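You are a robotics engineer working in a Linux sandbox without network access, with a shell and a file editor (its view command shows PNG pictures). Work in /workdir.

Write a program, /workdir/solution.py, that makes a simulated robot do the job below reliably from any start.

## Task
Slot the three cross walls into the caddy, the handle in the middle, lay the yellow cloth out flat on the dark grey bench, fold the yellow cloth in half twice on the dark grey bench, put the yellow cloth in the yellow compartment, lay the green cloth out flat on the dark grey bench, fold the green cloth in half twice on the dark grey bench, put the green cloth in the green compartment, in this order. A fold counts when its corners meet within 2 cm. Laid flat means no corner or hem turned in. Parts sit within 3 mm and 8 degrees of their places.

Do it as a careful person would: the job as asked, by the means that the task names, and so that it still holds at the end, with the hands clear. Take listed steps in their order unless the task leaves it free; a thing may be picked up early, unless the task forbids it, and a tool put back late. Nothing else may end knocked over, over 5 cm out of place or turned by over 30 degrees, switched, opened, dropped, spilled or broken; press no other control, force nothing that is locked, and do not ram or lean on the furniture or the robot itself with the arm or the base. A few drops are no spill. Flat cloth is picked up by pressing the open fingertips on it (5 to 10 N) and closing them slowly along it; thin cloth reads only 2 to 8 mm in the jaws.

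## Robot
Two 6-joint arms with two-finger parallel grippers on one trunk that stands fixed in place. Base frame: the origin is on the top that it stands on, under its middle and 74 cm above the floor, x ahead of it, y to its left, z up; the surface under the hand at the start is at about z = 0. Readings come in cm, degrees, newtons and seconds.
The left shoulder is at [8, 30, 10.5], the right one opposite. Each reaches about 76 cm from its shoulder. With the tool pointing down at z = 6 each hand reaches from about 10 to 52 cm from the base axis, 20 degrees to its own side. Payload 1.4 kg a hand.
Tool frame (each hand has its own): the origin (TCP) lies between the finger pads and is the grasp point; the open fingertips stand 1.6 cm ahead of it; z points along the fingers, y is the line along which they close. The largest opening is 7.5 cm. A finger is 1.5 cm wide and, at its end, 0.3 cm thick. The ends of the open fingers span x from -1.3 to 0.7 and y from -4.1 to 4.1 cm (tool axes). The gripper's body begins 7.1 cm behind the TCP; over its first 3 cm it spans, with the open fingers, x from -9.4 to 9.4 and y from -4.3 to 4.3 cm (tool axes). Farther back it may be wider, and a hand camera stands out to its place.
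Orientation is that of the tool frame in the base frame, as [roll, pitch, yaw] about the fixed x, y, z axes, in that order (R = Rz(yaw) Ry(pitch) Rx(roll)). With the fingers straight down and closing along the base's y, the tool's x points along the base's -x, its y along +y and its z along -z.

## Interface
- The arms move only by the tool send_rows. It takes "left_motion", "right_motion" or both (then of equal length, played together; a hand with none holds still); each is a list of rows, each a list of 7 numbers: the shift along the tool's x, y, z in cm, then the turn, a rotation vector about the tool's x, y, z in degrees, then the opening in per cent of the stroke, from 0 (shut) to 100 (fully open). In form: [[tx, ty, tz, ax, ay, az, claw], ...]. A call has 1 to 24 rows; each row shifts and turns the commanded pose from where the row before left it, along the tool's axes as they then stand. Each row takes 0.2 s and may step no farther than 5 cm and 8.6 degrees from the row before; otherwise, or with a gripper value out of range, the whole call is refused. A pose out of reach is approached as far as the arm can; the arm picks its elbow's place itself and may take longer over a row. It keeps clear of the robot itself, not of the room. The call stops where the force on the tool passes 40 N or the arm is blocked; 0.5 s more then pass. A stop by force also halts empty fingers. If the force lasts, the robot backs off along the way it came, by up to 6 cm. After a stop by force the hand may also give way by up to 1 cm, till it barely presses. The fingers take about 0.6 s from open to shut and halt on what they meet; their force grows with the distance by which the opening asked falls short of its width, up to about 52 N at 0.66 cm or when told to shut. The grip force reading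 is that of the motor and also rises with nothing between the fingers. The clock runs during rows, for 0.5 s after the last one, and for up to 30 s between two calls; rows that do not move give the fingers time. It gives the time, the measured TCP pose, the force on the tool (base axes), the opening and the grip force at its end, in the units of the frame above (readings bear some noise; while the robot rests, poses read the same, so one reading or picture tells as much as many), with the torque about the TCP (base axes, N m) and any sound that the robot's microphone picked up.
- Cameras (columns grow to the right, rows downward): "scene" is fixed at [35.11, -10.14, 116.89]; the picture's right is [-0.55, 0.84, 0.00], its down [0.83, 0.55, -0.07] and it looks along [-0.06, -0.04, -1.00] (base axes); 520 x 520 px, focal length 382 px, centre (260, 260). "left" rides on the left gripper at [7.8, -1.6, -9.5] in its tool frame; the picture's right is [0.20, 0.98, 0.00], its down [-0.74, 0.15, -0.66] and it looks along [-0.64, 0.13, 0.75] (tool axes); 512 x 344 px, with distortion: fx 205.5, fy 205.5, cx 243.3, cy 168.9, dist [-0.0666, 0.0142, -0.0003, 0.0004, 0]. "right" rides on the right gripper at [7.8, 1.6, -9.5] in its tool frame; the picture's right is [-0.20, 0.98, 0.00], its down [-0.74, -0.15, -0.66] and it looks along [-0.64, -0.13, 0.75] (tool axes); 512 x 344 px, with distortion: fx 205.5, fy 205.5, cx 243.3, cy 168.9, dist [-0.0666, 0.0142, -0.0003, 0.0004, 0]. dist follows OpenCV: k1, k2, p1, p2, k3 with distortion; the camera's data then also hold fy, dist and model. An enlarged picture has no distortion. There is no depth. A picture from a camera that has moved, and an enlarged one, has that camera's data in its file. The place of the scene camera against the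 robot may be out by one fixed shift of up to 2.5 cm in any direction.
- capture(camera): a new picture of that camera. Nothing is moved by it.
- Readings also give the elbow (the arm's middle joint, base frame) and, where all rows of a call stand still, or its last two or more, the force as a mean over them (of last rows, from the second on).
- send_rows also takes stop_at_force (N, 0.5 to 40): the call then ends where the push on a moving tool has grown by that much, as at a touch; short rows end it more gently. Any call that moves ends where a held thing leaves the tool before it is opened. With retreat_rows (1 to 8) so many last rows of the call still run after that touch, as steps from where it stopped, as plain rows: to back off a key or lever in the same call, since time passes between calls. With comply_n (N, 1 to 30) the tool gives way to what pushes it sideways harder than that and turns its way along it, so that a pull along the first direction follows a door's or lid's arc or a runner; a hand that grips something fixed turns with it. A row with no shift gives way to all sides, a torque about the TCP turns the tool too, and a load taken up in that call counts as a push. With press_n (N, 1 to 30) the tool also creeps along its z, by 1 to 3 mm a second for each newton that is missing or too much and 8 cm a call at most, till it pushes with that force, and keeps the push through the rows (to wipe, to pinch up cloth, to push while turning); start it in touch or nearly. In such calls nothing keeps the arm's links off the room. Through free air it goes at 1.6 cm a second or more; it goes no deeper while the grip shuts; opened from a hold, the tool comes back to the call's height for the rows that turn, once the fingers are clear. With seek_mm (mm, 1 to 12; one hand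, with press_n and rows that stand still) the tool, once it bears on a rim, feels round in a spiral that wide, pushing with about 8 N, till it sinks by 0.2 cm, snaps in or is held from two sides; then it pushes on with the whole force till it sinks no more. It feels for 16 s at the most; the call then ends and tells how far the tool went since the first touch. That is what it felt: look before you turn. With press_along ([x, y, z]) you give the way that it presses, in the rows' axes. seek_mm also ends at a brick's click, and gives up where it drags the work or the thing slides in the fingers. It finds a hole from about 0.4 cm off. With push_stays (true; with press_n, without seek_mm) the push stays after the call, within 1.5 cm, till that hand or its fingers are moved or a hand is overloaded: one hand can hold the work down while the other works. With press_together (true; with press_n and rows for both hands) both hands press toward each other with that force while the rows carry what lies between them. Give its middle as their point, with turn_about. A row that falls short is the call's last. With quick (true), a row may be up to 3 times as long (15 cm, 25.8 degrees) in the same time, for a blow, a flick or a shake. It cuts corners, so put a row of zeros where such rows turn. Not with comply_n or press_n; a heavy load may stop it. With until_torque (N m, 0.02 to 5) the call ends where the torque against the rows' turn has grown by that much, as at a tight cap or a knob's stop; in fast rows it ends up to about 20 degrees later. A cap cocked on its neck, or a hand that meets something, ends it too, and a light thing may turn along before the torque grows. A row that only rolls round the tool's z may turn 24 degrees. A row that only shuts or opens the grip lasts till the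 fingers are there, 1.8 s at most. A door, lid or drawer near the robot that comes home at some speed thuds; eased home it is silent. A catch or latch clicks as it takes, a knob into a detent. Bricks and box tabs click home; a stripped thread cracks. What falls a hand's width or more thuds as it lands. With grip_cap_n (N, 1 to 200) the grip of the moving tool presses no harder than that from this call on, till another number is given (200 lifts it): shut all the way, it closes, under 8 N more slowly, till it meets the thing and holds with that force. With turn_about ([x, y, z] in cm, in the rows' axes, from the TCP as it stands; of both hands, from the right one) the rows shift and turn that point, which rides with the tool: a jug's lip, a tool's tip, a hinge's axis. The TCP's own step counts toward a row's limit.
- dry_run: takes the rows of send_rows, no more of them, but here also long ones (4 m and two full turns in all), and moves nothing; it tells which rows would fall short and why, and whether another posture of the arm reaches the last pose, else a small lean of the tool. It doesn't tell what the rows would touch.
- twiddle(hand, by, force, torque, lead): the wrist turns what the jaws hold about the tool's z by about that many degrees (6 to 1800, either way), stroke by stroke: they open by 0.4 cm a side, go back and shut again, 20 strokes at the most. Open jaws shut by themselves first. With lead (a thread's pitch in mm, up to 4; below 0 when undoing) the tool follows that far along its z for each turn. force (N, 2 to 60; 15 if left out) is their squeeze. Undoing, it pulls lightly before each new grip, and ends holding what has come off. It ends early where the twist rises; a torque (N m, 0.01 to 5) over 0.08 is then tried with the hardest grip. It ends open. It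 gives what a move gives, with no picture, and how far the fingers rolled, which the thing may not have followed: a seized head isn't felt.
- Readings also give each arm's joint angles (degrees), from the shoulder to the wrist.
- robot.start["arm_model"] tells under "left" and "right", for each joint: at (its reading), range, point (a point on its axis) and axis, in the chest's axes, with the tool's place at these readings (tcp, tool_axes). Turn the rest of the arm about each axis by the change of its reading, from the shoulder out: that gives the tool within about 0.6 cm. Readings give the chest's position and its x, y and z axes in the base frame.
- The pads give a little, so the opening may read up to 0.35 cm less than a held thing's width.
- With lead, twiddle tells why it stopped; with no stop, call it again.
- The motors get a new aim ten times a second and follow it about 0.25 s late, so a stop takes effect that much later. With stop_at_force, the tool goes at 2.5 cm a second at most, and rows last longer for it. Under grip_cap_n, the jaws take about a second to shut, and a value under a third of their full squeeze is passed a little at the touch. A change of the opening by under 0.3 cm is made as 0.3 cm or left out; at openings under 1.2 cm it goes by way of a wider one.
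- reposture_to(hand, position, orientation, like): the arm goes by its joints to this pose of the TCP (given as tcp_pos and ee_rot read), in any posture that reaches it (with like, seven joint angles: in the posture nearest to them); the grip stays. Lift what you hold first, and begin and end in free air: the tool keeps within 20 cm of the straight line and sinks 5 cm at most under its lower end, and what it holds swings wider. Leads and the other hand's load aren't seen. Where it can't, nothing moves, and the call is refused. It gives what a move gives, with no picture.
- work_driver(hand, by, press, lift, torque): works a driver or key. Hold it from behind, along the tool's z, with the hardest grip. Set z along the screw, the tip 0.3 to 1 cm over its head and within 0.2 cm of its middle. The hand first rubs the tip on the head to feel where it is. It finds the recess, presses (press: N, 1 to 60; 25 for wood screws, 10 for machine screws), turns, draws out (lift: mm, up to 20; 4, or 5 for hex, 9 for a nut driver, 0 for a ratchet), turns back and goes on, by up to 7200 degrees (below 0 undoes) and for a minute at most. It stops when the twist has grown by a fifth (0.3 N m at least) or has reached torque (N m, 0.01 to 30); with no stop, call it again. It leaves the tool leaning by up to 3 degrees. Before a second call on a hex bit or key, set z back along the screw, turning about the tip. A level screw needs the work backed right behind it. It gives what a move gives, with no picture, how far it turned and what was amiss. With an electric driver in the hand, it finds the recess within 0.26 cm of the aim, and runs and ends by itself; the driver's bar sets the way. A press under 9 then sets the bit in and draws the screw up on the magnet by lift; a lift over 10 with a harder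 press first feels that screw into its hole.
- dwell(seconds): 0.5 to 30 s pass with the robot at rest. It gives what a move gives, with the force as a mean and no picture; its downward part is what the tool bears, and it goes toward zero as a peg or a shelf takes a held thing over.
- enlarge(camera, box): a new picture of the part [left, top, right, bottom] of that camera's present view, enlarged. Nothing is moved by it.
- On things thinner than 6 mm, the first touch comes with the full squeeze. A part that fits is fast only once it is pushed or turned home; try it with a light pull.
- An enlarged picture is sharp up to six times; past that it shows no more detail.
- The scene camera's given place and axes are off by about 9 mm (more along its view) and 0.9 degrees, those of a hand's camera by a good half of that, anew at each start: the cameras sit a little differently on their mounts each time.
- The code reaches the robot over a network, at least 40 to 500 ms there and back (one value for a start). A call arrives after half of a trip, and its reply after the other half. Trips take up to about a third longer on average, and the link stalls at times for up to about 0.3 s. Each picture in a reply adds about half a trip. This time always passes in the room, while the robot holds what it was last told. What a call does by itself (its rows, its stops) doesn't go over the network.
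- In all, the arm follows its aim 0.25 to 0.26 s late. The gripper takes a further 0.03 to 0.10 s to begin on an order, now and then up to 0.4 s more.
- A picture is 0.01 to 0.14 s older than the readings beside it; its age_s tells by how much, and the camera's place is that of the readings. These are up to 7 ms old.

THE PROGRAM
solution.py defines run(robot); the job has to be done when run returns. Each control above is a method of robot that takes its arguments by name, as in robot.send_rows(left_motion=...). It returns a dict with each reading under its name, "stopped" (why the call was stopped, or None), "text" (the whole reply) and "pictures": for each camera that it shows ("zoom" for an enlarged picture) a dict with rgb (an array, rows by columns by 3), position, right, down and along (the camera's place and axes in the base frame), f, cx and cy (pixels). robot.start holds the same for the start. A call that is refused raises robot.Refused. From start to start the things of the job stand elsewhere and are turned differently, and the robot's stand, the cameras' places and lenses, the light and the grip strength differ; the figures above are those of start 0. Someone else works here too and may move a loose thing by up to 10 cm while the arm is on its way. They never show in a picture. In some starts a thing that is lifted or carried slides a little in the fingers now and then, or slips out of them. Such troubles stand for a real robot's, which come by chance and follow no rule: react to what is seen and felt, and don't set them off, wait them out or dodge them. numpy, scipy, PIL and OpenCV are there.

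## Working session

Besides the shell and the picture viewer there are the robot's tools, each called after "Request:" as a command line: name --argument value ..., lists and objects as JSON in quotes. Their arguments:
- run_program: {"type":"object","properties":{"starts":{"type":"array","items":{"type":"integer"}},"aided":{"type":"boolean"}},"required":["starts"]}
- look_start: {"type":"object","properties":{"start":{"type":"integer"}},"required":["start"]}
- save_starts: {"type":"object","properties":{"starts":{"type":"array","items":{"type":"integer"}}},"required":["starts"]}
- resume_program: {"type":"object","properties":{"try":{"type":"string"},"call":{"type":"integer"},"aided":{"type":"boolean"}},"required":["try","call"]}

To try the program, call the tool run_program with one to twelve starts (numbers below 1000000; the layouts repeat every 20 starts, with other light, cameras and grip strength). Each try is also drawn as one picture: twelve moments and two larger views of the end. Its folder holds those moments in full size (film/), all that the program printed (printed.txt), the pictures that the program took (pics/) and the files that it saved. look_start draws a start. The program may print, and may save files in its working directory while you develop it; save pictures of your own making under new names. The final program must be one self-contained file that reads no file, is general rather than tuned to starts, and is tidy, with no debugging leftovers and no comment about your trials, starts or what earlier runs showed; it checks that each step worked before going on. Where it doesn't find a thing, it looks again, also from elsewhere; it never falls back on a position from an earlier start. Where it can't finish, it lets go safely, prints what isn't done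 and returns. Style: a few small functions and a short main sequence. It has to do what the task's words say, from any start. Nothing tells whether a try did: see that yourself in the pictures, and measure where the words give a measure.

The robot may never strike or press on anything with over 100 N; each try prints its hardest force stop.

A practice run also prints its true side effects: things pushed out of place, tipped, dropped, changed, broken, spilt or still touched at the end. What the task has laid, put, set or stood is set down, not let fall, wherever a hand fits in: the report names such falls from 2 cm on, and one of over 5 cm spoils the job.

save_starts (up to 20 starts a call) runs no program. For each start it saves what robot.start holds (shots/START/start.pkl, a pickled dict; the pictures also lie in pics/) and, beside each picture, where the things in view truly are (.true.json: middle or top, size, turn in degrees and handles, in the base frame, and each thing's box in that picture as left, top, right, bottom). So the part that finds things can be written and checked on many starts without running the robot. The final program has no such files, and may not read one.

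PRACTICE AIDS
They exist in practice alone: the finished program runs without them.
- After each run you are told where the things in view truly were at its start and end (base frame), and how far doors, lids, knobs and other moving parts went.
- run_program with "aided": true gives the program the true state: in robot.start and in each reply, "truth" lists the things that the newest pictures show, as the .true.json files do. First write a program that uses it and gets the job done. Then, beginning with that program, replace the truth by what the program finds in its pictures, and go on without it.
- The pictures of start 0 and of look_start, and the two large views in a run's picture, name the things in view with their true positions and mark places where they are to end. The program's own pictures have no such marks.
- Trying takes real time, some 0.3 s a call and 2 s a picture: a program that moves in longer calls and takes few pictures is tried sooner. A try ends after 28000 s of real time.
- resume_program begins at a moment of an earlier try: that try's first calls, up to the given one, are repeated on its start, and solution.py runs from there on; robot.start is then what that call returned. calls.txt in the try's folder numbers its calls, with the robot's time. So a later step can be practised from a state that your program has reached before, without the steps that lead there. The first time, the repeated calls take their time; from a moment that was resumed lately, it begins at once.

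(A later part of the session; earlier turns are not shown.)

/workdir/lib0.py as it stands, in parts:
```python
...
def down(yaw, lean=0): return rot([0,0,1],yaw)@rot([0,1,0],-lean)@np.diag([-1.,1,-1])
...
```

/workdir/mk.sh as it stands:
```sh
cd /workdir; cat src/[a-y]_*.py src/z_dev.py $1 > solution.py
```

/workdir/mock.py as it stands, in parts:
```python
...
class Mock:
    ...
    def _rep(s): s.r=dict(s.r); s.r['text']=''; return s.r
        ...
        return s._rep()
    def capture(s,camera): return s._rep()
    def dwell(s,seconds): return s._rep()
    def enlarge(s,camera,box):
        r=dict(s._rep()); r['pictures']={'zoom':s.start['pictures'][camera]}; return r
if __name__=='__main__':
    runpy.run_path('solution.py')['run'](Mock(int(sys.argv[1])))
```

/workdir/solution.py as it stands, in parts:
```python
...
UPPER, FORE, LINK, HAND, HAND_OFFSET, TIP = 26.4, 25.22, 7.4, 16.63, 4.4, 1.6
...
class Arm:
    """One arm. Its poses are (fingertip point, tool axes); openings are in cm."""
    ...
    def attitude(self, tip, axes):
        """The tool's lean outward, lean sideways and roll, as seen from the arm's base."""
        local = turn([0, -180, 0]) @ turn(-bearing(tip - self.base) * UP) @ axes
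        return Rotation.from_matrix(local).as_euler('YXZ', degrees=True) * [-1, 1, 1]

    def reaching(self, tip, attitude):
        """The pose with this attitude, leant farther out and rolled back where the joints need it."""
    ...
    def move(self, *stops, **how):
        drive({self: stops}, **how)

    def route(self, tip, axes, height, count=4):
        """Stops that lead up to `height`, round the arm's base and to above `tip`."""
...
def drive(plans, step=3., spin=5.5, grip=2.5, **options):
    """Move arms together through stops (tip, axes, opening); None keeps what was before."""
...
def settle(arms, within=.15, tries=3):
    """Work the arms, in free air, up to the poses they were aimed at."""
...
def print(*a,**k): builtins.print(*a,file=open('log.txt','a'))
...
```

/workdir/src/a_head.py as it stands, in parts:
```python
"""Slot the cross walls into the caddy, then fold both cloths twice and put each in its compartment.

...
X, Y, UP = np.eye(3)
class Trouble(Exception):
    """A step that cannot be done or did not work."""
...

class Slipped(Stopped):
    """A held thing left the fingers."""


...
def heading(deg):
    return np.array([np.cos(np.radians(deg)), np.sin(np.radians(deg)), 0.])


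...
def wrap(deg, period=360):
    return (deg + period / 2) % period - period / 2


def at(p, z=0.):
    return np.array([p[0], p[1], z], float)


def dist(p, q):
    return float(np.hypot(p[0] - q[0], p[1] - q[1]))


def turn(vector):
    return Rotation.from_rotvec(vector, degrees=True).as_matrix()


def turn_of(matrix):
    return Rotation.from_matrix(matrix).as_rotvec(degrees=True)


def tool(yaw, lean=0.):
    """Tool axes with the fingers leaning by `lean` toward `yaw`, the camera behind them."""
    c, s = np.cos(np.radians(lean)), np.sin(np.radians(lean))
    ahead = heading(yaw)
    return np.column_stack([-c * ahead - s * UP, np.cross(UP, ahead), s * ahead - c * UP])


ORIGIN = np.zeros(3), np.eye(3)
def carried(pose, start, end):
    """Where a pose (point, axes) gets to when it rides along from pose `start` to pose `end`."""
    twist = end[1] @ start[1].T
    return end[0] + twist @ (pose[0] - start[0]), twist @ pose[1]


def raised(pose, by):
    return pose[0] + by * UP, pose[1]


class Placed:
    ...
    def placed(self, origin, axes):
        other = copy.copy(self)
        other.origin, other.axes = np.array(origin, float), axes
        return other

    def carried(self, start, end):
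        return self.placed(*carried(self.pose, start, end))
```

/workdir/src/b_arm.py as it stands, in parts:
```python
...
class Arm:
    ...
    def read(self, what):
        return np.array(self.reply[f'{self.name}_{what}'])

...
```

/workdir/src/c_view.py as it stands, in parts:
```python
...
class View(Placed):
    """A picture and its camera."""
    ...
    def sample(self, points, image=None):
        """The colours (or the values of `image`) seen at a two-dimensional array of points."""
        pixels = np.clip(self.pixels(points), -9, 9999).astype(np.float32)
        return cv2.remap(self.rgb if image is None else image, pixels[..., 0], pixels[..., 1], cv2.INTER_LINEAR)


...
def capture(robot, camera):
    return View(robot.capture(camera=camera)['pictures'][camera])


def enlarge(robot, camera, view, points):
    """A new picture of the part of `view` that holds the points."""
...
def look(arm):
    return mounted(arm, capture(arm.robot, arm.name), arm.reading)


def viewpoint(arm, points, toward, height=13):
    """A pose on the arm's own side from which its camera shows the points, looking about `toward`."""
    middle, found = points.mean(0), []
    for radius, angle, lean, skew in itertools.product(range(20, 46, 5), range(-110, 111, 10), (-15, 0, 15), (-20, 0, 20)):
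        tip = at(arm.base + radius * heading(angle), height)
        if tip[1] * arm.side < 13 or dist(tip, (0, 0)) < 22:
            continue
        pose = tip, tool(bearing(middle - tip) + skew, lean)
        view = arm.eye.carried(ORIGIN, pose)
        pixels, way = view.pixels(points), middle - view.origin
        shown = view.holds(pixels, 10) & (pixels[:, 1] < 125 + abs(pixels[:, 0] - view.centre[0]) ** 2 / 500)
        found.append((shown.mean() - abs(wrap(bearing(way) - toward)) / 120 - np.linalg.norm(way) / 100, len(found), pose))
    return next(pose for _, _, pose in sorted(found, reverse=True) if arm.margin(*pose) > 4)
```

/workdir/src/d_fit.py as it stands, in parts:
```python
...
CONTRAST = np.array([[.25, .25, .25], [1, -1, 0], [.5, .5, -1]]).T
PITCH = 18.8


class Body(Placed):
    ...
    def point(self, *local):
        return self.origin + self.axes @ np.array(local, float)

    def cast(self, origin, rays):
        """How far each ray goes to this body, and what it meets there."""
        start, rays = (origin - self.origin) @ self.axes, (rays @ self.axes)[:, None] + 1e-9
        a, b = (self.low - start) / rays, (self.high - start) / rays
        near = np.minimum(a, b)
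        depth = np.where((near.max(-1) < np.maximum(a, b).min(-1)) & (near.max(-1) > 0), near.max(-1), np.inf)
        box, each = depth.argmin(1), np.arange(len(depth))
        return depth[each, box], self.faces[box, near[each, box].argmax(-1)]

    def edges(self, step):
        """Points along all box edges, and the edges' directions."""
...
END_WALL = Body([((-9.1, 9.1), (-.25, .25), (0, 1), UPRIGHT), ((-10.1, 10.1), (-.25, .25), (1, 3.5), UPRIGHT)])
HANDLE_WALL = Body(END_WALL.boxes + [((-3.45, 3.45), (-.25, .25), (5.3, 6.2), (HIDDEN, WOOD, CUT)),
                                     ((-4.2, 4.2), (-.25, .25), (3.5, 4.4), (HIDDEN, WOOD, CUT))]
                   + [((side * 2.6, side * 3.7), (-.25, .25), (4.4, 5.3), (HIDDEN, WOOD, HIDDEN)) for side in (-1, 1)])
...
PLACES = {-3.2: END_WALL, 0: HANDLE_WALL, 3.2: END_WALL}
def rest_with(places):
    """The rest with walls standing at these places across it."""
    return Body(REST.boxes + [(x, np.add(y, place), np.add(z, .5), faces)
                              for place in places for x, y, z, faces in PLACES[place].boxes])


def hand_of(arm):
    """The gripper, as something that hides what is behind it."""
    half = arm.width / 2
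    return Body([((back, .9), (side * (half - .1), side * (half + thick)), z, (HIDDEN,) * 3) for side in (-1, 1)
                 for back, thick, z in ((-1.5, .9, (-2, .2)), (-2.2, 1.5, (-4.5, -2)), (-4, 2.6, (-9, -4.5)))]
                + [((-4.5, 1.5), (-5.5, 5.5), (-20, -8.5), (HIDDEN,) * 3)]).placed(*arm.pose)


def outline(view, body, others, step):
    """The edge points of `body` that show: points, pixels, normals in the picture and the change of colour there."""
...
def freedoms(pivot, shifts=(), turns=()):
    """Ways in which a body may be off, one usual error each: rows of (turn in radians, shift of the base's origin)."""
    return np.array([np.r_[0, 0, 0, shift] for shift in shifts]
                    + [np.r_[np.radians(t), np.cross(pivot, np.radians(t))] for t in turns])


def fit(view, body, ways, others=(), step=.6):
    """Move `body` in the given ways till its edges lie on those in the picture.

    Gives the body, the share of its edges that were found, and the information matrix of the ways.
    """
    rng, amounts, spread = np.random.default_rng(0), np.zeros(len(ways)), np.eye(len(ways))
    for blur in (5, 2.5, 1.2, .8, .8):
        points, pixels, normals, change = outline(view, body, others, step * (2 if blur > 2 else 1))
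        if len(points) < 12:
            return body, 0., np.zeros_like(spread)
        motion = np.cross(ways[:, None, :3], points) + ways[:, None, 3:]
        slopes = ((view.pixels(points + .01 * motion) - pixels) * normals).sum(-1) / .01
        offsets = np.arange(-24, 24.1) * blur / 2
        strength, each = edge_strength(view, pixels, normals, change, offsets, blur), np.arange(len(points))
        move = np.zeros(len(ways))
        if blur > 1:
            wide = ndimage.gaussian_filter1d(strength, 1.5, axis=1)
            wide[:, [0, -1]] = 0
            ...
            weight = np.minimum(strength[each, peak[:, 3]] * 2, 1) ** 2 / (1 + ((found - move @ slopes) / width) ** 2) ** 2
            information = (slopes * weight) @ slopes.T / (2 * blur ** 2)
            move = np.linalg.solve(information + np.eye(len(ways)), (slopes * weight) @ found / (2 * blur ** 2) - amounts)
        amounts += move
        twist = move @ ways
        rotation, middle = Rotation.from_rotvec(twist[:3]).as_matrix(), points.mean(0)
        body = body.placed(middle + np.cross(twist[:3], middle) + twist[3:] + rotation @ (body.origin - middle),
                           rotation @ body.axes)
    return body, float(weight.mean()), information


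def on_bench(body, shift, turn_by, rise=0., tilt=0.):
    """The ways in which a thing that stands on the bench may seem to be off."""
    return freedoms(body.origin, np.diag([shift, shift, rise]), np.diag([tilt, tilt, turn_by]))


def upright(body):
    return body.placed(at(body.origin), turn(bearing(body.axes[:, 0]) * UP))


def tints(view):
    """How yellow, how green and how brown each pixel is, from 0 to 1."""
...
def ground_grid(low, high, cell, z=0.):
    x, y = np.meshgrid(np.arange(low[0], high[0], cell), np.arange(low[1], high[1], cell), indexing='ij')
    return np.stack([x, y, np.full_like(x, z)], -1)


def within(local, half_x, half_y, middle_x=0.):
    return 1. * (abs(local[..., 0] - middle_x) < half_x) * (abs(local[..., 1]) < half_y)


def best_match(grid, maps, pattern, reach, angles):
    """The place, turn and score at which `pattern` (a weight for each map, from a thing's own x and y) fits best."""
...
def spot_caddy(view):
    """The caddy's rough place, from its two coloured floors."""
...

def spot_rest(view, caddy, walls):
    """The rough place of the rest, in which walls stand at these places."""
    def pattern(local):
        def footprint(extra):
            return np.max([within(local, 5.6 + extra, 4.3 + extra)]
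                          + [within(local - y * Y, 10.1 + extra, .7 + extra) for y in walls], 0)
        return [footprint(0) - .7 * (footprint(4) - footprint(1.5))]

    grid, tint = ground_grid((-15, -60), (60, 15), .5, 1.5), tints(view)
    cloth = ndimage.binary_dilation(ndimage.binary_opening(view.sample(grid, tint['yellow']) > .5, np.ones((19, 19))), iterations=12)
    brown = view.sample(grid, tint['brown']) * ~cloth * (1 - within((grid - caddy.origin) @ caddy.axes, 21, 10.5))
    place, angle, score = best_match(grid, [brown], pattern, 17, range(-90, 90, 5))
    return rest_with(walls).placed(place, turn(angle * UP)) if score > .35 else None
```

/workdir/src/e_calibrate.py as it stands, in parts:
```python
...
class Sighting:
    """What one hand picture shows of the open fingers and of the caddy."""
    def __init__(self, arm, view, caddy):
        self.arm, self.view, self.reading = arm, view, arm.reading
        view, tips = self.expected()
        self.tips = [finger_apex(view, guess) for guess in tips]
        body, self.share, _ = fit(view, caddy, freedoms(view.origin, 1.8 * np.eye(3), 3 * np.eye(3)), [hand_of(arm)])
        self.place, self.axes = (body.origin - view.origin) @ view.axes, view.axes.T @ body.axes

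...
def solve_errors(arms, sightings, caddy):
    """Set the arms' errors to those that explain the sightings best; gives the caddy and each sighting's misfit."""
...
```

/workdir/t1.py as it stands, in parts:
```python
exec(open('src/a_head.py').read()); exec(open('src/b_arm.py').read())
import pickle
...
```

```bash
cd /workdir; cat > ed.py <<'E'
def sub(f,a,b,n=1):
    f='/workdir/src/'+f
    s=open(f).read(); assert s.count(a)>=1,(f,a); assert n==0 or s.count(a)==1,(f,a,s.count(a)); open(f,'w').write(s.replace(a,b))
def cut(f,a,b,new):
    "replace from the start of a up to the start of b (b=None: to the end)"
    f='/workdir/src/'+f
    s=open(f).read(); i=s.index(a); j=len(s) if b is None else s.index(b,i+1); open(f,'w').write(s[:i]+new+s[j:])
E
python3 - <<'E'
from ed import *
sub('a_head.py','''class Slipped(Stopped):''','''class Lost(Trouble):
    """A thing that is not where it was thought to be."""


class Slipped(Stopped):''')
sub('c_view.py',"def viewpoint(arm, points, toward, height=13):","def viewpoint(arm, points, toward, clear=0., height=13.):")
sub('c_view.py',"or dist(tip, (0, 0)) < 22:","or dist(tip, (0, 0)) < 22 or min(dist(tip, p) for p in points) < clear:")
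sub('d_fit.py','''    def cast(self''','''    def corners(self):
        return np.array([self.point(*p) for p in itertools.product(*zip(self.low.min(0), self.high.max(0)))])

    def gap(self, point):
        local = (point - self.origin) @ self.axes
        return np.linalg.norm(local - np.clip(local, self.low, self.high), axis=1).min()

    def cast(self''')
cut('d_fit.py','def spot_rest(',None,'''def spot_rest(view, caddy, walls):
    """The rest, in which walls stand at these places, or None."""
    def pattern(local):
        def footprint(extra):
            return np.max([within(local, 5.6 + extra, 4.3 + extra)]
                          + [within(local - y * Y, 10.1 + extra, .7 + extra) for y in walls], 0)
        return [footprint(0) - .7 * (footprint(4) - footprint(1.5))]

    grid, tint = ground_grid((-15, -60), (60, 15), .5, 1.5), tints(view)
    cloth = ndimage.binary_dilation(ndimage.binary_opening(view.sample(grid, tint['yellow']) > .5, np.ones((19, 19))), iterations=12)
    brown = view.sample(grid, tint['brown']) * ~cloth * (1 - within((grid - caddy.origin) @ caddy.axes, 21, 10.5))
    for _ in range(4):
        place, angle, _ = best_match(grid, [brown], pattern, 17, range(-90, 90, 5))
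        rest = rest_with(walls).placed(place, turn(angle * UP))
        rest, share = fit(view, rest, on_bench(rest, 1, 5), [caddy])
        if share > SEEN:
            return rest
        brown *= np.linalg.norm(grid - place, axis=-1) > 9
    return None
''')
sub('d_fit.py','PITCH = 18.8','PITCH = 18.8\nSEEN = .17  # the share of its edges that a picture must show of a thing')
sub('d_fit.py','''    """Move `body` in the given ways till its edges lie on those in the picture.

    Gives the body, the share of its edges that were found, and the information matrix of the ways.
    """''','''    """Move `body` in the given ways till its edges lie on those in the picture; gives it and the share found."""''')
sub('d_fit.py',"return body, 0., np.zeros_like(spread)","return body, 0.")
sub('d_fit.py',"return body, float(weight.mean()), information","return body, float(weight.mean())")
sub('e_calibrate.py',"body, self.share, _ = fit","body, self.share = fit")
E
cat > src/f_cell.py <<'E'


class Cell:
    """The robot and what it knows of the things on the bench."""

    def __init__(self, robot):
        self.robot = robot
        self.arms = self.left, self.right = Arm(robot, 'left'), Arm(robot, 'right')
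        self.scene = self.given = View(robot.start['pictures']['scene'])
        self.caddy = self.rest = None
        self.waiting, self.slotted = list(PLACES), []  # the walls in the rest and in the caddy

    def overhead(self, points=None):
        """A new picture from the scene camera, enlarged round the points."""
        view = capture(self.robot, 'scene') if points is None else enlarge(self.robot, 'scene', self.scene, points)
        return view.carried(self.given.pose, self.scene.pose)

    def stand_aside(self, right=-65., left=-5.):
        """Draw the hands in toward these bearings from their bases."""
        drive({arm: arm.route(*arm.reaching(at(arm.base + 25 * heading(angle), 14), (5, 0, 0)), 13)
               for arm, angle in zip(self.arms, (left, right))})

    def slot(self, index):
        """The wall for a slot (-1, 0 or 1) at its place."""
        wall = END_WALL if index else HANDLE_WALL
        return wall.placed(self.caddy.point(index * PITCH, 0, .5), self.caddy.axes @ turn(90 * UP))

    def screens(self):
        """What may hide a thing from a camera."""
        return [hand_of(arm) for arm in self.arms] + [self.slot(index) for index in self.slotted]

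    def locate(self, view, body, others=(), shift=1., turn_by=2.5):
        """The thing on the bench where this picture shows it."""
        found, share = fit(view, body, on_bench(body, shift, turn_by, .25, .4), [*self.screens(), *others])
        note(f'   locate share {share:.2f} moved {found.origin - body.origin} {turn_of(found.axes @ body.axes.T)}')  # dev
        keep(view, [found], self.screens() + list(others))  # dev
        if share < SEEN:
            raise Lost('a part is not where it was')
        return found

    def search(self, what, spot):
        """What `spot` finds in a scene picture, with the arms out of the way here or there."""
        for right, left in ((-65, -5), (-100, 30), (10, -5)):
            self.stand_aside(right, left)
            found = spot(self.overhead())
            if found is not None:
                return found
        raise Trouble(f'{what} was not found')

    def find_caddy(self):
        rough = self.search('the caddy', spot_caddy)
        self.caddy = upright(self.locate(self.overhead(rough.corners()), rough, turn_by=4))

    def find_rest(self):
        self.rest = self.search('the wall rest', lambda view: spot_rest(view, self.caddy, self.waiting))


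def survey(cell):
    """Measure, on the caddy, how far the arms and the cameras are off."""
    for attempt in range(3):
        rough = (attempt == 0 and spot_caddy(cell.scene)) or cell.search('the caddy', spot_caddy)
        rough, _ = fit(cell.overhead() if attempt else cell.scene, rough, on_bench(rough, 1.5, 3, 2, .6))
        seen, share = fit(cell.overhead(rough.corners()), rough, on_bench(rough, .4, 1, 1.5, .6))
        sightings = []
        for toward in (125, 85, 40):
            drive({arm: arm.route(*viewpoint(arm, seen.edges(6)[0], -arm.side * toward), 13) for arm in cell.arms})
            sightings += [Sighting(arm, capture(cell.robot, arm.name), upright(seen)) for arm in cell.arms]
        cell.caddy, misfits = solve_errors(cell.arms, sightings, upright(seen))
        note(f'survey share {share:.2f} {A(*[s.share for s in sightings])} misfits {A(*misfits)} caddy {cell.caddy.origin} {turn_of(cell.caddy.axes)[2]:.2f}')  # dev
        for arm in cell.arms:
            arm.aim = arm.pose
            note(f'   {arm.name} {arm.error}')  # dev
        if share > SEEN and sorted(misfits)[-2] < 4:
            cell.scene = cell.scene.carried(seen.pose, cell.caddy.pose)
            return
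    raise Trouble('the cameras do not agree on the caddy')
E
cat > src/g_walls.py <<'E'


# ---------------------------------------------------------------- the walls

HOVER, WALL_OPENING = 4.6, 2.6


def plan_grasp(cell, wall, goal):
    """The cost, the wall's pose, its goal and the hand's pose on it, for the best grasp that suits both; or None."""
    arm, found = cell.right, []
    depth = 3.7 if wall.high[:, 2].max() > 4 else 1.8
    for lean, offset, *flips in itertools.product(range(0, 41, 5), (0, -2, -4) if depth < 2 else (0,), (0, 180), (0, 180)):
        grasp = np.array([offset, 0, depth]), tool(0, lean)
        ends = [(body.origin, body.axes @ turn(flip * UP)) for body, flip in zip((wall, goal), flips)]
        poses = [carried(grasp, ORIGIN, end) for end in ends]
        margin = min(arm.margin(*raised(pose, height)) for pose in poses for height in (0, HOVER + 1))
        lenses = [arm.eye.carried(ORIGIN, pose).origin for pose in poses]
        room = min(min(dist(lens, arm.base) - 9, cell.caddy.gap(lens) - 3) for lens in lenses)
        if margin > 4 and room > 0:
            found.append((lean - offset + 2 * max(3 - room, 0) + max(10 - margin, 0), *ends, grasp))
    return min(found, key=lambda plan: plan[0], default=None)


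def grip(arm, holder, pose, look_at, opening, widths):
    """Close the fingers at `pose` on a part of `holder`, corrected by what `look_at` makes of the hand's picture."""
    arm.move(*arm.route(*raised(pose, HOVER), 12, opening))
    pose = carried(pose, holder.pose, look_at(look(arm)).pose)
    arm.move(*arm.route(*raised(pose, 2.5), 0)[3:], step=2)
    arm.move(pose, step=1.3)
    settle(arm, tries=1)
    log(arm, 'before grip')  # dev
    arm.move((None, None, 0), (None, None, 0), grip=1.5)
    log(arm, 'gripped')  # dev
    if not widths[0] < arm.width < widths[1]:
        raise Lost('the fingers missed')
    return pose


def refine_wall(cell, view, wall, caddy):
    """The wall, which is on or over the caddy, where a picture of its face shows it along its length and in height."""
    view = view.carried(cell.locate(view, caddy, [wall]).pose, caddy.pose)
    along, across, up = wall.axes.T
    found, share = fit(view, wall, freedoms(wall.point(0, 0, 2), [.7 * along, .08 * across, .5 * up], [3 * across, .3 * up]),
                       [caddy, *cell.screens()])
    note(f'   wall share {share:.2f} moved {(found.origin - wall.origin) @ wall.axes} {turn_of(wall.axes.T @ found.axes)}')  # dev
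    keep(view, [found], [caddy] + cell.screens())  # dev
    if share < SEEN:
        raise Lost('the wall is not to be seen')
    return found


def offset_of(wall, goal):
    """How far the wall's worse end is from its goal along its length, across it and in height."""
    return np.abs([(wall.point(end, 0, 0) - goal.point(end, 0, 0)) @ goal.axes for end in (-10, 10)]).max(0)


def align_wall(cell, wall, goal):
    """Bring the held wall right over its slot; gives the hand's pose that seats it."""
    arm = cell.right
    for _ in range(4):
        caddy, pose = cell.locate(look(arm), cell.caddy, [wall.carried(ORIGIN, arm.pose)]), arm.pose
        seen, seat = refine_wall(cell, look(cell.left), wall.carried(ORIGIN, pose), caddy), goal.carried(cell.caddy.pose, caddy.pose)
        wall, end = seen.carried(pose, ORIGIN), carried(pose, seen.pose, seat.pose)
        off = offset_of(seen, seat.placed(*raised(seat.pose, HOVER)))
        note(f'  align off {off} true {true_wall(cell, goal)}')  # dev
        if (off < (.2, .15, .5)).all():
            break
        arm.move(raised(end, HOVER))
        settle(arm, within=.07)
    return wall, end, caddy


def seat_wall(cell, wall, goal):
    """Lower the held wall (given in the hand's axes) into its slot, and see that it is down."""
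    arm = cell.right
    for _ in range(4):
        wall, (tip, axes), caddy = align_wall(cell, wall, goal)
        arm.move((tip + 2 * UP, axes), step=.7)
        log(arm, 'half down')  # dev
        if arm.pose[0][2] < tip[2] + 2.5:
            along = .35 * goal.axes[:, 0]
            arm.move((tip + .7 * UP,), (tip + .5 * UP + along,), (tip + .3 * UP - along,), (tip - .3 * UP,), step=.4)
            log(arm, 'down')  # dev
            seen = refine_wall(cell, look(cell.left), wall.carried(ORIGIN, arm.pose), caddy)
            off = offset_of(seen, goal.carried(cell.caddy.pose, caddy.pose))
            note(f'  seated off {off} true {true_wall(cell, goal)}')  # dev
            if (off < (.4, .4, .25)).all():
                return
            wall = seen.carried(arm.pose, ORIGIN)
        arm.move((tip + HOVER * UP, axes), step=1.5)
    raise Trouble('a wall does not go down in its slot')


def slot_wall(cell, index):
    """Take a wall from the rest and put it in this slot."""
    arm, goal = cell.right, cell.slot(index)
    walls = {place: PLACES[place].placed(cell.rest.point(0, place, .5), cell.rest.axes)
             for place in cell.waiting if bool(place) == bool(index)}
    plans = {place: plan for place, wall in walls.items() if (plan := plan_grasp(cell, wall, goal))}
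    if not plans:
        raise Trouble('no grasp suits both the rest and the slot')
    place = min(plans, key=lambda place: plans[place][0])
    _, start, end, grasp = plans[place]
    note(f'== slot {index} place {place} grasp {grasp[0]} lean {np.degrees(np.arcsin(grasp[1][0, 2])):.0f}')  # dev
    goal = goal.placed(*end)
    lookout = viewpoint(cell.left, np.r_[goal.corners(), goal.corners() + HOVER * UP], -135 if goal.origin[0] < 20 else -45, 14)
    cell.left.move(*cell.left.route(*lookout, 13, 0))
    pose = grip(arm, cell.rest, carried(grasp, ORIGIN, start), lambda view: cell.locate(view, cell.rest, [cell.caddy]),
                WALL_OPENING, (.25, .7))
    cell.waiting.remove(place)
    cell.rest = rest_with(cell.waiting).placed(*cell.rest.pose)
    arm.move(raised(pose, HOVER), step=1.5)
    arm.move(*arm.route(*raised(carried(grasp, ORIGIN, end), HOVER), pose[0][2] + (7.2 if index else HOVER)), step=2.5, spin=5)
    settle(arm)
    seat_wall(cell, goal.carried(carried(grasp, ORIGIN, end), ORIGIN), goal)
    arm.move((None, None, WALL_OPENING), (None, None, WALL_OPENING), raised(arm.pose, 6), step=2, grip=1)
    cell.slotted.append(index)
    note(f'  released {true_wall(cell, goal)}')  # dev


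def move_rest(cell, place, axes=None):
    """Carry the empty rest, by one of its rails, to this place."""
    arm, rest, found = cell.right, cell.rest, []
    turns = [axes @ turn(flip * UP) for flip in (0, 180)] if axes is not None else [turn(a * UP) for a in range(0, 360, 15)]
    for rail, yaw, lean, goal in itertools.product((-4.8, 4.8), (-90, 90), (0, 10, 20), turns):
        grasp = np.array([rail, 1.6 * np.sign(yaw), .75]), tool(yaw, lean)
        poses = [carried(grasp, ORIGIN, end) for end in (rest.pose, (place, goal))]
        margin = min(arm.margin(*pose) for pose in poses)
        room = min(dist(arm.eye.carried(ORIGIN, pose).origin, arm.base) for pose in poses)
        found.append((min(margin, 12) + min(room, 18) - lean / 10 - np.linalg.norm(turn_of(goal @ rest.axes.T)) / 60, len(found), *poses))
    _, _, start, end = max(found)
    note(f'== move rest {start[0]} {arm.attitude(*start)} -> {end[0]} {arm.attitude(*end)}')  # dev
    pose = grip(arm, rest, start, lambda view: cell.locate(view, rest, [cell.caddy]), 3.6, (1.2, 2))
    arm.move(raised(pose, 1.5), raised(end, 1.5), step=2, spin=4)
    arm.move(raised(end, -.1), step=.8)
    arm.move((None, None, 3.6), (None, None, 3.6), raised(end, 6), step=2, grip=1)
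    cell.rest = upright(cell.locate(look(arm), rest.carried(start, end), [cell.caddy]))
E
cat > src/z_dev.py <<'E'
import time, pickle, builtins, traceback
np.set_printoptions(precision=2, suppress=True, linewidth=200)
T0=time.time(); DEV={'n':0,'truth':{},'t':0,'calls':0}
def note(*a): builtins.print(*a,file=open('log.txt','a'))
def A(*v): return np.array(v,float)
class Spy:
    def __init__(s,robot): s.r=robot; s.start=robot.start; s.Refused=robot.Refused; s.see(robot.start)
    def see(s,r):
        if r.get('truth') is not None and r.get('pictures'): DEV['truth']=r['truth']
        DEV['t']=r.get('t',DEV['t'])
    def __getattr__(s,k):
        def f(**kw):
            DEV['calls']+=1
            r=getattr(s.r,k)(**kw); s.see(r)
            if r.get('stopped'): note('   STOP',DEV['calls'],str(r['stopped'])[:150])
            return r
        return f
def log(a,what=''):
    p,R=a.pose
    note(f"  {what} {a.name[0]} t={DEV['t']} c={DEV['calls']} real={time.time()-T0:.0f} tip={p} d={p-a.aim[0]} dR={turn_of(R@a.aim[1].T).round(1)} F={a.read('wrist_force')} w={a.width}")
def things(name): return [t for t in DEV['truth'] if t['name']==name]
def true_wall(cell,goal):
    W=things('end wall')+things('handle wall'); C=things('cloth caddy')
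    if not W or not C: return None
    w=min(W,key=lambda t:dist(t['centre'],goal.origin)); c=C[0]; R=turn(wrap(c['yaw']-90,180)*UP)
    d=(A(*w['centre'])-at(c['centre']))@R; d[0]=wrap(d[0],PITCH); d[2]-=.5+w['size'][2]/2
    return f"{d} yaw {wrap(w['yaw']-c['yaw'],180):.0f} tilt {w['tilt']} z {w['foot_top_z']} caddy {c['centre'][:2]} {c['yaw']}"
def keep_image(im,tag=''):
    DEV['n']+=1; cv2.imwrite(f"k{DEV['n']:03d}_{DEV['calls']}{tag}.jpg",np.ascontiguousarray(im[...,::-1]))
def keep(v,bodies,others=()):
    im=v.rgb.copy()
    for b in bodies:
        for u in outline(v,b,list(others),.4)[1]:
            x,y=u.round().astype(int); im[y,x]=(255,0,255)
    keep_image(im)
def safe(f,*a,**k):
    try: return f(*a,**k)
    except Trouble as e: note('   TROUBLE',e)
E
cat > e9.py <<'E'
def run(robot):
    cell=Cell(Spy(robot))
    try:
        survey(cell); cell.find_rest()
        note('rest',cell.rest.origin,things('wall rest')[0]['centre'],things('cloth caddy')[0]['centre'])
        for index in (0,1,-1): slot_wall(cell,index)
        home=cell.rest.pose
        move_rest(cell,A(4,-13,0)); note(things('wall rest'))
        move_rest(cell,*home); note(things('wall rest'))
        cell.stand_aside(); log(cell.right,'end')
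    except Exception: note(traceback.format_exc())
E
python3 - <<'E'
import re
s=open('/workdir/mock.py').read()
s=s.replace("    def capture(s,camera): return s._rep()","    def capture(s,camera): return s.enlarge(camera,None,camera)").replace("def enlarge(s,camera,box):","def enlarge(s,camera,box,key='zoom'):").replace("{'zoom':s.start","{key:s.start")
s=s.replace("    runpy.run_path('solution.py')['run'](Mock(int(sys.argv[1])))","""    import os; g={}; exec(open('solution.py').read(),g); m=Mock(int(sys.argv[1]))
    os.makedirs('/tmp/mock',exist_ok=True); os.chdir('/tmp/mock'); os.system('rm -f *')
    fit0=g['fit']
    g['fit']=lambda v,b,w,o=(),**k: fit0(v,b,w,o,**k) if v.size[0]==v.size[1] else (b,.5)
    g['Arm'].width=property(lambda a: float(a.read('gripper_width')) if a.read('gripper_width')>.25 else type('W',(float,),{'__lt__':lambda s,o:True,'__gt__':lambda s,o:True})(.4))
    g['solve_errors']=lambda arms,s,c:(c,[1]*6)
    g['run'](m); print(open('log.txt').read()[-int(sys.argv[2]) if len(sys.argv)>2 else -1500:])""")
open('/workdir/mock.py','w').write(s)
E
sh mk.sh e9.py; time python3 mock.py 4 5000 | grep -v "share"
```

```text
   left [0. 0. 0. 0. 0. 0. 0. 0. 0. 0. 0. 0. 0. 0. 0.]
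   right [0. 0. 0. 0. 0. 0. 0. 0. 0. 0. 0. 0. 0. 0. 0.]
rest [ 22.83 -25.49   0.  ] [23.1, -24.0, 0.8] [26.0, 5.5, 2.0]
Traceback (most recent call last):
  File "<string>", line 948, in run
  File "<string>", line 868, in slot_wall
Trouble: no grasp suits both the rest and the slot


real	0m5.836s
user	0m6.106s
sys	0m0.189s
```

```bash
cd /workdir; python3 - <<'E'
from ed import *
sub('g_walls.py',"(0, -2, -4) if depth < 2 else (0,)","(2, 0, -2, -4) if depth < 2 else (2, 0)")
sub('g_walls.py',"dist(lens, arm.base) - 9,","dist(lens, arm.base) - 7.5,")
sub('g_walls.py',"lean - offset + 2 * max(3 - room, 0) + max(10 - margin, 0)","lean + abs(offset) + 6 * max(3 - room, 0) + max(10 - margin, 0)")
s=open('/workdir/e9.py').read()
s=s.replace("        survey(cell);","""        a=cell.right
        for lean,z in ((0,2.3),(10,4.2),(25,2.3)):
            out=[]
            for r in (22,20,18,16,14):
                tip=at(a.base+(r+lean/8)*heading(20),z); R=tool(35,lean); p,Q=a.command
                row=[*(Q.T@(tip-TIP*R[:,2]-p+TIP*Q[:,2])).tolist(),*turn_of(Q.T@R).tolist(),35]
                out.append((round(dist(a.eye.carried(ORIGIN,(tip,R)).origin,a.base),1),robot.dry_run(right_motion=[row])['text'][:110]))
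            note(lean,out)
        survey(cell);""")
open('/workdir/e9.py','w').write(s)
s=open('/workdir/mock.py').read()
s=s.replace("    def dwell(","    def dry_run(s,**k): return s._rep()\n    def dwell(")
open('/workdir/mock.py','w').write(s)
E
sh mk.sh e9.py; for n in 4 1; do python3 mock.py $n 15000 | grep  "==\|Trace\|Error\|Troub\|line\|end r"; done
```

```text
== slot 0 place 0 grasp [2.  0.  3.7] lean 5
Traceback (most recent call last):
  File "<string>", line 956, in run
  File "<string>", line 882, in slot_wall
  File "<string>", line 858, in seat_wall
Trouble: a wall does not go down in its slot
== slot 0 place 0 grasp [0.  0.  3.7] lean 10
Traceback (most recent call last):
  File "<string>", line 956, in run
  File "<string>", line 882, in slot_wall
  File "<string>", line 858, in seat_wall
Trouble: a wall does not go down in its slot
```

Request:
run_program --starts '[0,1,2,4,5,8,12,13]' --aided true

```text
start 0: the program ran to its end; ended at 52 s after 42 calls; force stops 0; side effects: caddy divider is still touched; picture: runs/014_start0/film.png
truly, at the start (base frame, cm): end wall middle [27.3, -18.4, 2.3], turned 165.0 degrees; handle wall middle [28.1, -15.3, 3.6], turned 165.0 degrees; end wall middle [28.9, -12.2, 2.3], turned 165.0 degrees; yellow cloth middle [43.2, -65.6, 0.0], its own corners [[59.5, -76.8, -2.7], [54.6, -49.3, 0.1], [26.7, -54.8, 0.1], [32.8, -82.3, 0.3]], 100% lying open; dark grey bench top [18.5, -29.0, 0.0], turned 90.0 degrees; yellow compartment top [40.4, 5.5, 0.5], turned 90.0 degrees; green cloth middle [15.8, -65.2, 0.1], its own corners [[25.3, -83.5, 0.1], [33.9, -56.8, 0.1], [7.1, -47.6, 0.1], [-1.6, -74.4, 0.1]], 100% lying open; green compartment top [21.6, 5.5, 0.5], turned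 90.0 degrees; wall rest middle [28.1, -15.3, 0.8], turned 75.0 degrees; cloth caddy middle [31.0, 5.5, 2.0], turned 90.0 degrees
truly, at the end (base frame, cm): end wall middle [27.0, -20.4, 2.3], turned 165.0 degrees; handle wall middle [32.5, 3.3, 8.3], turned -91.0 degrees; end wall middle [28.6, -14.2, 2.3], turned 164.0 degrees; yellow cloth middle [43.2, -65.6, 0.0], its own corners [[59.5, -76.8, -2.7], [54.6, -49.3, 0.1], [26.7, -54.8, 0.1], [32.8, -82.3, 0.3]], 100% lying open; dark grey bench top [18.5, -29.0, 0.0], turned 90.0 degrees; yellow compartment top [40.4, 5.5, 0.5], turned 90.0 degrees; green cloth middle [15.8, -65.2, 0.1], its own corners [[25.3, -83.5, 0.1], [33.9, -56.8, 0.1], [7.1, -47.6, 0.1], [-1.6, -74.4, 0.1]], 100% lying open; green compartment top [21.6, 5.5, 0.5], turned 90.0 degrees; cloth caddy middle [31.0, 5.5, 2.0], turned 90.0 degrees; wall rest middle [27.8, -17.4, 0.8], turned 74.0 degrees; wipes carton middle [-8.0, 24.0, 5.5], turned 86.0 degrees

start 1: the program ran to its end; ended at 52 s after 42 calls; force stops 0; side effects: caddy divider is still touched; picture: runs/014_start1/film.png
truly, at the start (base frame, cm): end wall middle [19.2, -18.5, 2.3], turned 155.0 degrees; handle wall middle [20.5, -15.6, 3.6], turned 155.0 degrees; end wall middle [21.9, -12.7, 2.3], turned 155.0 degrees; yellow cloth middle [38.9, -61.6, 0.0], its own corners [[54.2, -75.4, 0.1], [52.8, -47.3, 0.1], [24.5, -48.3, 0.1], [25.8, -76.4, 0.1]], 100% lying open; dark grey bench top [18.5, -29.0, 0.0], turned 90.0 degrees; yellow compartment top [40.4, 5.5, 0.5], turned 90.0 degrees; green cloth middle [13.1, -65.6, 0.1], its own corners [[29.8, -77.7, 0.1], [25.4, -49.9, 0.2], [-2.7, -53.9, 0.1], [1.7, -81.7, 0.1]],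 100% lying open; green compartment top [21.6, 5.5, 0.5], turned 90.0 degrees; wall rest middle [20.5, -15.6, 0.8], turned 65.0 degrees; cloth caddy middle [31.0, 5.5, 2.0], turned 90.0 degrees
truly, at the end (base frame, cm): end wall middle [19.0, -19.3, 2.3], turned 154.0 degrees; handle wall middle [31.0, 2.6, 7.9], turned -92.0 degrees; end wall middle [21.7, -13.5, 2.3], turned 154.0 degrees; yellow cloth middle [38.9, -61.6, 0.0], its own corners [[54.2, -75.4, 0.1], [52.8, -47.3, 0.1], [24.5, -48.3, 0.1], [25.8, -76.4, 0.1]], 100% lying open; yellow compartment top [40.4, 5.5, 0.5], turned 90.0 degrees; green cloth middle [13.1, -65.6, 0.1], its own corners [[29.8, -77.7, 0.1], [25.4, -49.9, 0.2], [-2.7, -53.9, 0.1], [1.7, -81.7, 0.1]], 100% lying open; green compartment top [21.6, 5.5, 0.5], turned 90.0 degrees; cloth caddy middle [31.0, 5.5, 2.0], turned 90.0 degrees; wall rest middle [20.3, -16.4, 0.8], turned 64.0 degrees; wipes carton middle [-8.0, 24.0, 5.5], turned 86.0 degrees

start 2: the program ran to its end; ended at 40 s after 36 calls; force stops 0; side effects: none; picture: runs/014_start2/film.png
truly, at the start (base frame, cm): end wall middle [29.9, -26.4, 2.3], turned 157.0 degrees; handle wall middle [31.1, -23.4, 3.6], turned 157.0 degrees; end wall middle [32.3, -20.5, 2.3], turned 157.0 degrees; yellow cloth middle [36.7, -59.3, 0.1], its own corners [[49.9, -75.1, 0.1], [52.5, -47.1, 0.1], [24.3, -44.0, 0.1], [21.7, -72.0, 0.3]], 100% lying open; dark grey bench top [13.5, -29.0, 0.0], turned 90.0 degrees; yellow compartment top [35.4, 5.5, 0.5], turned 90.0 degrees; green cloth middle [6.9, -61.0, 0.0], its own corners [[19.7, -77.2, 0.1], [23.0, -49.2, 0.1], [-5.1, -45.4, 0.1], [-8.4, -73.4, 0.1]], 100% lying open; green compartment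 top [16.6, 5.5, 0.5], turned 90.0 degrees; wall rest middle [31.1, -23.4, 0.8], turned 67.0 degrees; cloth caddy middle [26.0, 5.5, 2.0], turned 90.0 degrees
truly, at the end (base frame, cm): end wall middle [29.9, -26.5, 2.3], turned 157.0 degrees; handle wall middle [31.1, -23.5, 3.6], turned 157.0 degrees; end wall middle [32.4, -20.6, 2.3], turned 157.0 degrees; yellow cloth middle [36.7, -59.3, 0.1], its own corners [[49.9, -75.1, 0.1], [52.5, -47.1, 0.1], [24.3, -44.0, 0.1], [21.7, -72.0, 0.3]], 100% lying open; dark grey bench top [13.5, -29.0, 0.0], turned 90.0 degrees; yellow compartment top [35.4, 5.5, 0.5], turned 90.0 degrees; green cloth middle [6.9, -61.0, 0.0], its own corners [[19.7, -77.2, 0.1], [23.0, -49.2, 0.1], [-5.1, -45.4, 0.1], [-8.4, -73.4, 0.1]], 100% lying open; green compartment top [16.6, 5.5, 0.5], turned 90.0 degrees; wall rest middle [31.2, -23.5, 0.8], turned 67.0 degrees; cloth caddy middle [26.0, 5.5, 2.0], turned 90.0 degrees; wipes carton middle [-13.0, 24.0, 5.5], turned 86.0 degrees

start 4: the program ran to its end; ended at 50 s after 41 calls; force stops 0; side effects: caddy divider is still touched; picture: runs/014_start4/film.png
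truly, at the start (base frame, cm): end wall middle [25.0, -26.5, 2.3], turned -143.0 degrees; handle wall middle [23.1, -24.0, 3.6], turned -143.0 degrees; end wall middle [21.2, -21.4, 2.3], turned -143.0 degrees; yellow cloth middle [36.0, -59.9, 0.1], its own corners [[51.4, -73.6, 0.1], [49.8, -45.5, 0.1], [21.4, -46.7, 0.1], [23.1, -74.8, 0.3]], 100% lying open; yellow compartment top [35.4, 5.5, 0.5], turned 90.0 degrees; green cloth middle [8.8, -65.7, 0.1], its own corners [[23.9, -79.7, 0.1], [22.9, -51.7, 0.2], [-5.5, -52.2, 0.1], [-4.4, -80.3, 0.1]], 100% lying open; green compartment top [16.6, 5.5, 0.5], turned 90.0 degrees; wall rest middle [23.1, -24.0, 0.8], turned 127.0 degrees; cloth caddy middle [26.0, 5.5, 2.0], turned 90.0 degrees
truly, at the end (base frame, cm): end wall middle [25.1, -26.5, 2.3], turned -143.0 degrees; handle wall middle [25.7, 5.0, 8.2], turned -90.0 degrees; end wall middle [21.2, -21.5, 2.3], turned -143.0 degrees; yellow cloth middle [36.0, -59.9, 0.1], its own corners [[51.4, -73.6, 0.1], [49.8, -45.5, 0.1], [21.4, -46.7, 0.1], [23.1, -74.8, 0.3]], 100% lying open; dark grey bench top [13.5, -29.0, 0.0], turned 90.0 degrees; yellow compartment top [35.4, 5.5, 0.5], turned 90.0 degrees; green cloth middle [8.8, -65.7, 0.1], its own corners [[23.9, -79.7, 0.1], [22.9, -51.7, 0.2], [-5.5, -52.2, 0.1], [-4.4, -80.3, 0.1]], 100% lying open; green compartment top [16.6, 5.5, 0.5], turned 90.0 degrees; cloth caddy middle [26.0, 5.5, 2.0], turned 90.0 degrees; wall rest middle [23.1, -24.0, 0.8], turned 128.0 degrees; wipes carton middle [-13.0, 24.0, 5.5], turned 86.0 degrees

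start 5: the program ran to its end; ended at 75 s after 57 calls; force stops 0; side effects: caddy divider is still touched; picture: runs/014_start5/film.png
truly, at the start (base frame, cm): end wall middle [32.7, -21.4, 2.3], turned -143.0 degrees; handle wall middle [30.7, -18.9, 3.6], turned -143.0 degrees; end wall middle [28.8, -16.3, 2.3], turned -143.0 degrees; yellow cloth middle [34.2, -58.8, 0.0], its own corners [[49.8, -72.3, 0.1], [47.8, -44.3, 0.1], [19.5, -45.8, 0.1], [21.5, -73.8, 0.1]], 100% lying open; dark grey bench top [13.5, -29.0, 0.0], turned 90.0 degrees; yellow compartment top [35.4, 5.5, 0.5], turned 90.0 degrees; green cloth middle [7.6, -63.2, 0.1], its own corners [[24.2, -75.3, 0.1], [19.9, -47.5, 0.2], [-8.2, -51.5, 0.1], [-3.8, -79.3, 0.1]], 100% lying open; green compartment top [16.6, 5.5, 0.5], turned 90.0 degrees; wall rest middle [30.7, -18.9, 0.8], turned 127.0 degrees; cloth caddy middle [26.0, 5.5, 2.0], turned 90.0 degrees
truly, at the end (base frame, cm): end wall middle [32.8, -21.7, 2.3], turned -144.0 degrees; handle wall middle [26.3, 4.7, 8.3], turned -91.0 degrees; end wall middle [29.0, -16.5, 2.3], turned -144.0 degrees; yellow cloth middle [34.2, -58.8, 0.0], its own corners [[49.8, -72.3, 0.1], [47.8, -44.3, 0.1], [19.5, -45.8, 0.1], [21.5, -73.8, 0.1]], 100% lying open; dark grey bench top [13.5, -29.0, 0.0], turned 90.0 degrees; yellow compartment top [35.4, 5.5, 0.5], turned 90.0 degrees; green cloth middle [7.6, -63.2, 0.1], its own corners [[24.2, -75.3, 0.1], [19.9, -47.5, 0.2], [-8.2, -51.5, 0.1], [-3.8, -79.3, 0.1]], 100% lying open; green compartment top [16.6, 5.5, 0.5], turned 90.0 degrees; cloth caddy middle [26.0, 5.5, 2.0], turned 90.0 degrees; wall rest middle [30.9, -19.1, 0.8], turned 126.0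 degrees; wipes carton middle [-13.0, 24.0, 5.5], turned 86.0 degrees

start 8: the program ran to its end; ended at 52 s after 41 calls; force stops 0; side effects: caddy divider is still touched; picture: runs/014_start8/film.png
truly, at the start (base frame, cm): end wall middle [22.8, -17.9, 2.3], turned -157.0 degrees; handle wall middle [21.5, -15.0, 3.6], turned -157.0 degrees; end wall middle [20.3, -12.0, 2.3], turned -157.0 degrees; yellow cloth middle [38.1, -58.9, 0.0], its own corners [[50.6, -75.3, 0.1], [53.5, -47.5, -2.2], [26.4, -43.1, 0.1], [22.6, -71.0, 0.1]], 100% lying open; dark grey bench top [13.5, -29.0, 0.0], turned 90.0 degrees; yellow compartment top [35.4, 5.5, 0.5], turned 90.0 degrees; green cloth middle [11.3, -68.4, 0.1], its own corners [[24.4, -84.3, 0.1], [27.2, -56.3, 0.1], [-1.0, -53.1, 0.1], [-3.7, -81.1, 0.1]], 100% lying open; green compartment top [16.6, 5.5, 0.5], turned 90.0 degrees; wall rest middle [21.5, -15.0, 0.8], turned 113.0 degrees; cloth caddy middle [26.0, 5.5, 2.0], turned 90.0 degrees
truly, at the end (base frame, cm): end wall middle [23.4, -19.7, 2.3], turned -158.0 degrees; handle wall middle [26.6, 5.2, 9.0], turned -90.0 degrees; end wall middle [21.7, -13.5, 2.3], turned -158.0 degrees; yellow cloth middle [38.1, -58.9, 0.0], its own corners [[50.6, -75.3, 0.1], [53.5, -47.5, -2.2], [26.4, -43.1, 0.1], [22.6, -71.0, 0.1]], 100% lying open; dark grey bench top [13.5, -29.0, 0.0], turned 90.0 degrees; yellow compartment top [35.4, 5.5, 0.5], turned 90.0 degrees; green cloth middle [11.3, -68.4, 0.1], its own corners [[24.4, -84.3, 0.1], [27.2, -56.3, 0.1], [-1.0, -53.1, 0.1], [-3.7, -81.1, 0.1]], 100% lying open; green compartment top [16.6, 5.5, 0.5], turned 90.0 degrees; cloth caddy middle [26.0, 5.5, 2.0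], turned 90.0 degrees; wall rest middle [22.3, -16.7, 0.8], turned 112.0 degrees; wipes carton middle [-13.0, 24.0, 5.5], turned 86.0 degrees

start 12: the program ran to its end; ended at 64 s after 44 calls; force stops 0; side effects: caddy divider is still touched; picture: runs/014_start12/film.png
truly, at the start (base frame, cm): end wall middle [31.0, -28.2, 2.3], turned -157.0 degrees; handle wall middle [29.8, -25.2, 3.6], turned -157.0 degrees; end wall middle [28.6, -22.3, 2.3], turned -157.0 degrees; yellow cloth middle [34.8, -60.8, 0.1], its own corners [[50.5, -73.8, 0.1], [48.0, -45.9, 0.1], [19.7, -48.5, 0.1], [22.5, -75.9, 0.3]], 100% lying open; dark grey bench top [13.5, -29.0, 0.0], turned 90.0 degrees; yellow compartment top [35.4, 5.5, 0.5], turned 90.0 degrees; green cloth middle [12.9, -63.9, 1.2], its own corners [[7.0, -74.7, 0.2], [21.0, -71.8, 0.1], [21.6, -55.2, 0.1], [2.6, -53.2, 0.1]], 43% lying open; green compartment top [16.6, 5.5, 0.5], turned 90.0 degrees; wall rest middle [29.8, -25.2, 0.8], turned 113.0 degrees; cloth caddy middle [26.0, 5.5, 2.0], turned 90.0 degrees
truly, at the end (base frame, cm): end wall middle [31.0, -28.2, 2.3], turned -157.0 degrees; handle wall middle [25.5, 5.3, 7.8], turned -90.0 degrees; end wall middle [28.6, -22.2, 2.3], turned -157.0 degrees; yellow cloth middle [34.8, -60.8, 0.1], its own corners [[50.5, -73.8, 0.1], [48.0, -45.9, 0.1], [19.7, -48.5, 0.1], [22.5, -75.9, 0.3]], 100% lying open; dark grey bench top [13.5, -29.0, 0.0], turned 90.0 degrees; yellow compartment top [35.4, 5.5, 0.5], turned 90.0 degrees; green cloth middle [12.9, -63.9, 1.2], its own corners [[7.0, -74.7, 0.2], [21.0, -71.8, 0.1], [21.6, -55.2, 0.1], [2.6, -53.2, 0.1]], 43% lying open; green compartment top [16.6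, 5.5, 0.5], turned 90.0 degrees; cloth caddy middle [26.0, 5.5, 2.0], turned 90.0 degrees; wall rest middle [29.8, -25.2, 0.8], turned 113.0 degrees; wipes carton middle [-13.0, 24.0, 5.5], turned 86.0 degrees

start 13: the program ran to its end; ended at 70 s after 43 calls; force stops 0; side effects: caddy divider is still touched; picture: runs/014_start13/film.png
truly, at the start (base frame, cm): end wall middle [30.5, -18.9, 2.3], turned -151.0 degrees; handle wall middle [29.0, -16.1, 3.6], turned -151.0 degrees; end wall middle [27.4, -13.2, 2.3], turned -151.0 degrees; yellow cloth middle [39.6, -58.9, 0.1], its own corners [[54.4, -73.1, 0.1], [53.8, -45.0, 0.1], [25.4, -45.5, 0.1], [26.1, -72.8, 0.3]], 100% lying open; dark grey bench top [18.5, -29.0, 0.0], turned 90.0 degrees; yellow compartment top [40.4, 5.5, 0.5], turned 90.0 degrees; green cloth middle [17.9, -63.9, 1.2], its own corners [[12.0, -74.7, 0.2], [26.0, -71.8, 0.1], [26.5, -55.1, 0.1], [7.6, -53.2, 0.1]], 43% lying open; green compartment top [21.6, 5.5, 0.5], turned 90.0 degrees; wall rest middle [29.0, -16.1, 0.8], turned 119.0 degrees; cloth caddy middle [31.0, 5.5, 2.0], turned 90.0 degrees
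truly, at the end (base frame, cm): end wall middle [30.9, -19.7, 2.3], turned -152.0 degrees; handle wall middle [32.0, 5.2, 8.7], turned -91.0 degrees; end wall middle [28.0, -14.1, 2.3], turned -152.0 degrees; yellow cloth middle [39.6, -58.9, 0.1], its own corners [[54.4, -73.1, 0.1], [53.8, -45.0, 0.1], [25.4, -45.5, 0.1], [26.1, -72.8, 0.3]], 100% lying open; dark grey bench top [18.5, -29.0, 0.0], turned 90.0 degrees; yellow compartment top [40.4, 5.5, 0.5], turned 90.0 degrees; green cloth middle [17.9, -63.9, 1.2], its own corners [[12.0, -74.7, 0.2], [26.0, -71.8, 0.1], [26.5, -55.1, 0.1], [7.6, -53.2, 0.1]], 43% lying open; green compartment top [21.6, 5.5, 0.5], turned 90.0 degrees; cloth caddy middle [31.0, 5.5, 2.0], turned 90.0 degrees; wall rest middle [29.4, -16.9, 0.8], turned 118.0 degrees; wipes carton middle [-8.0, 24.0, 5.5], turned 86.0 degrees
```

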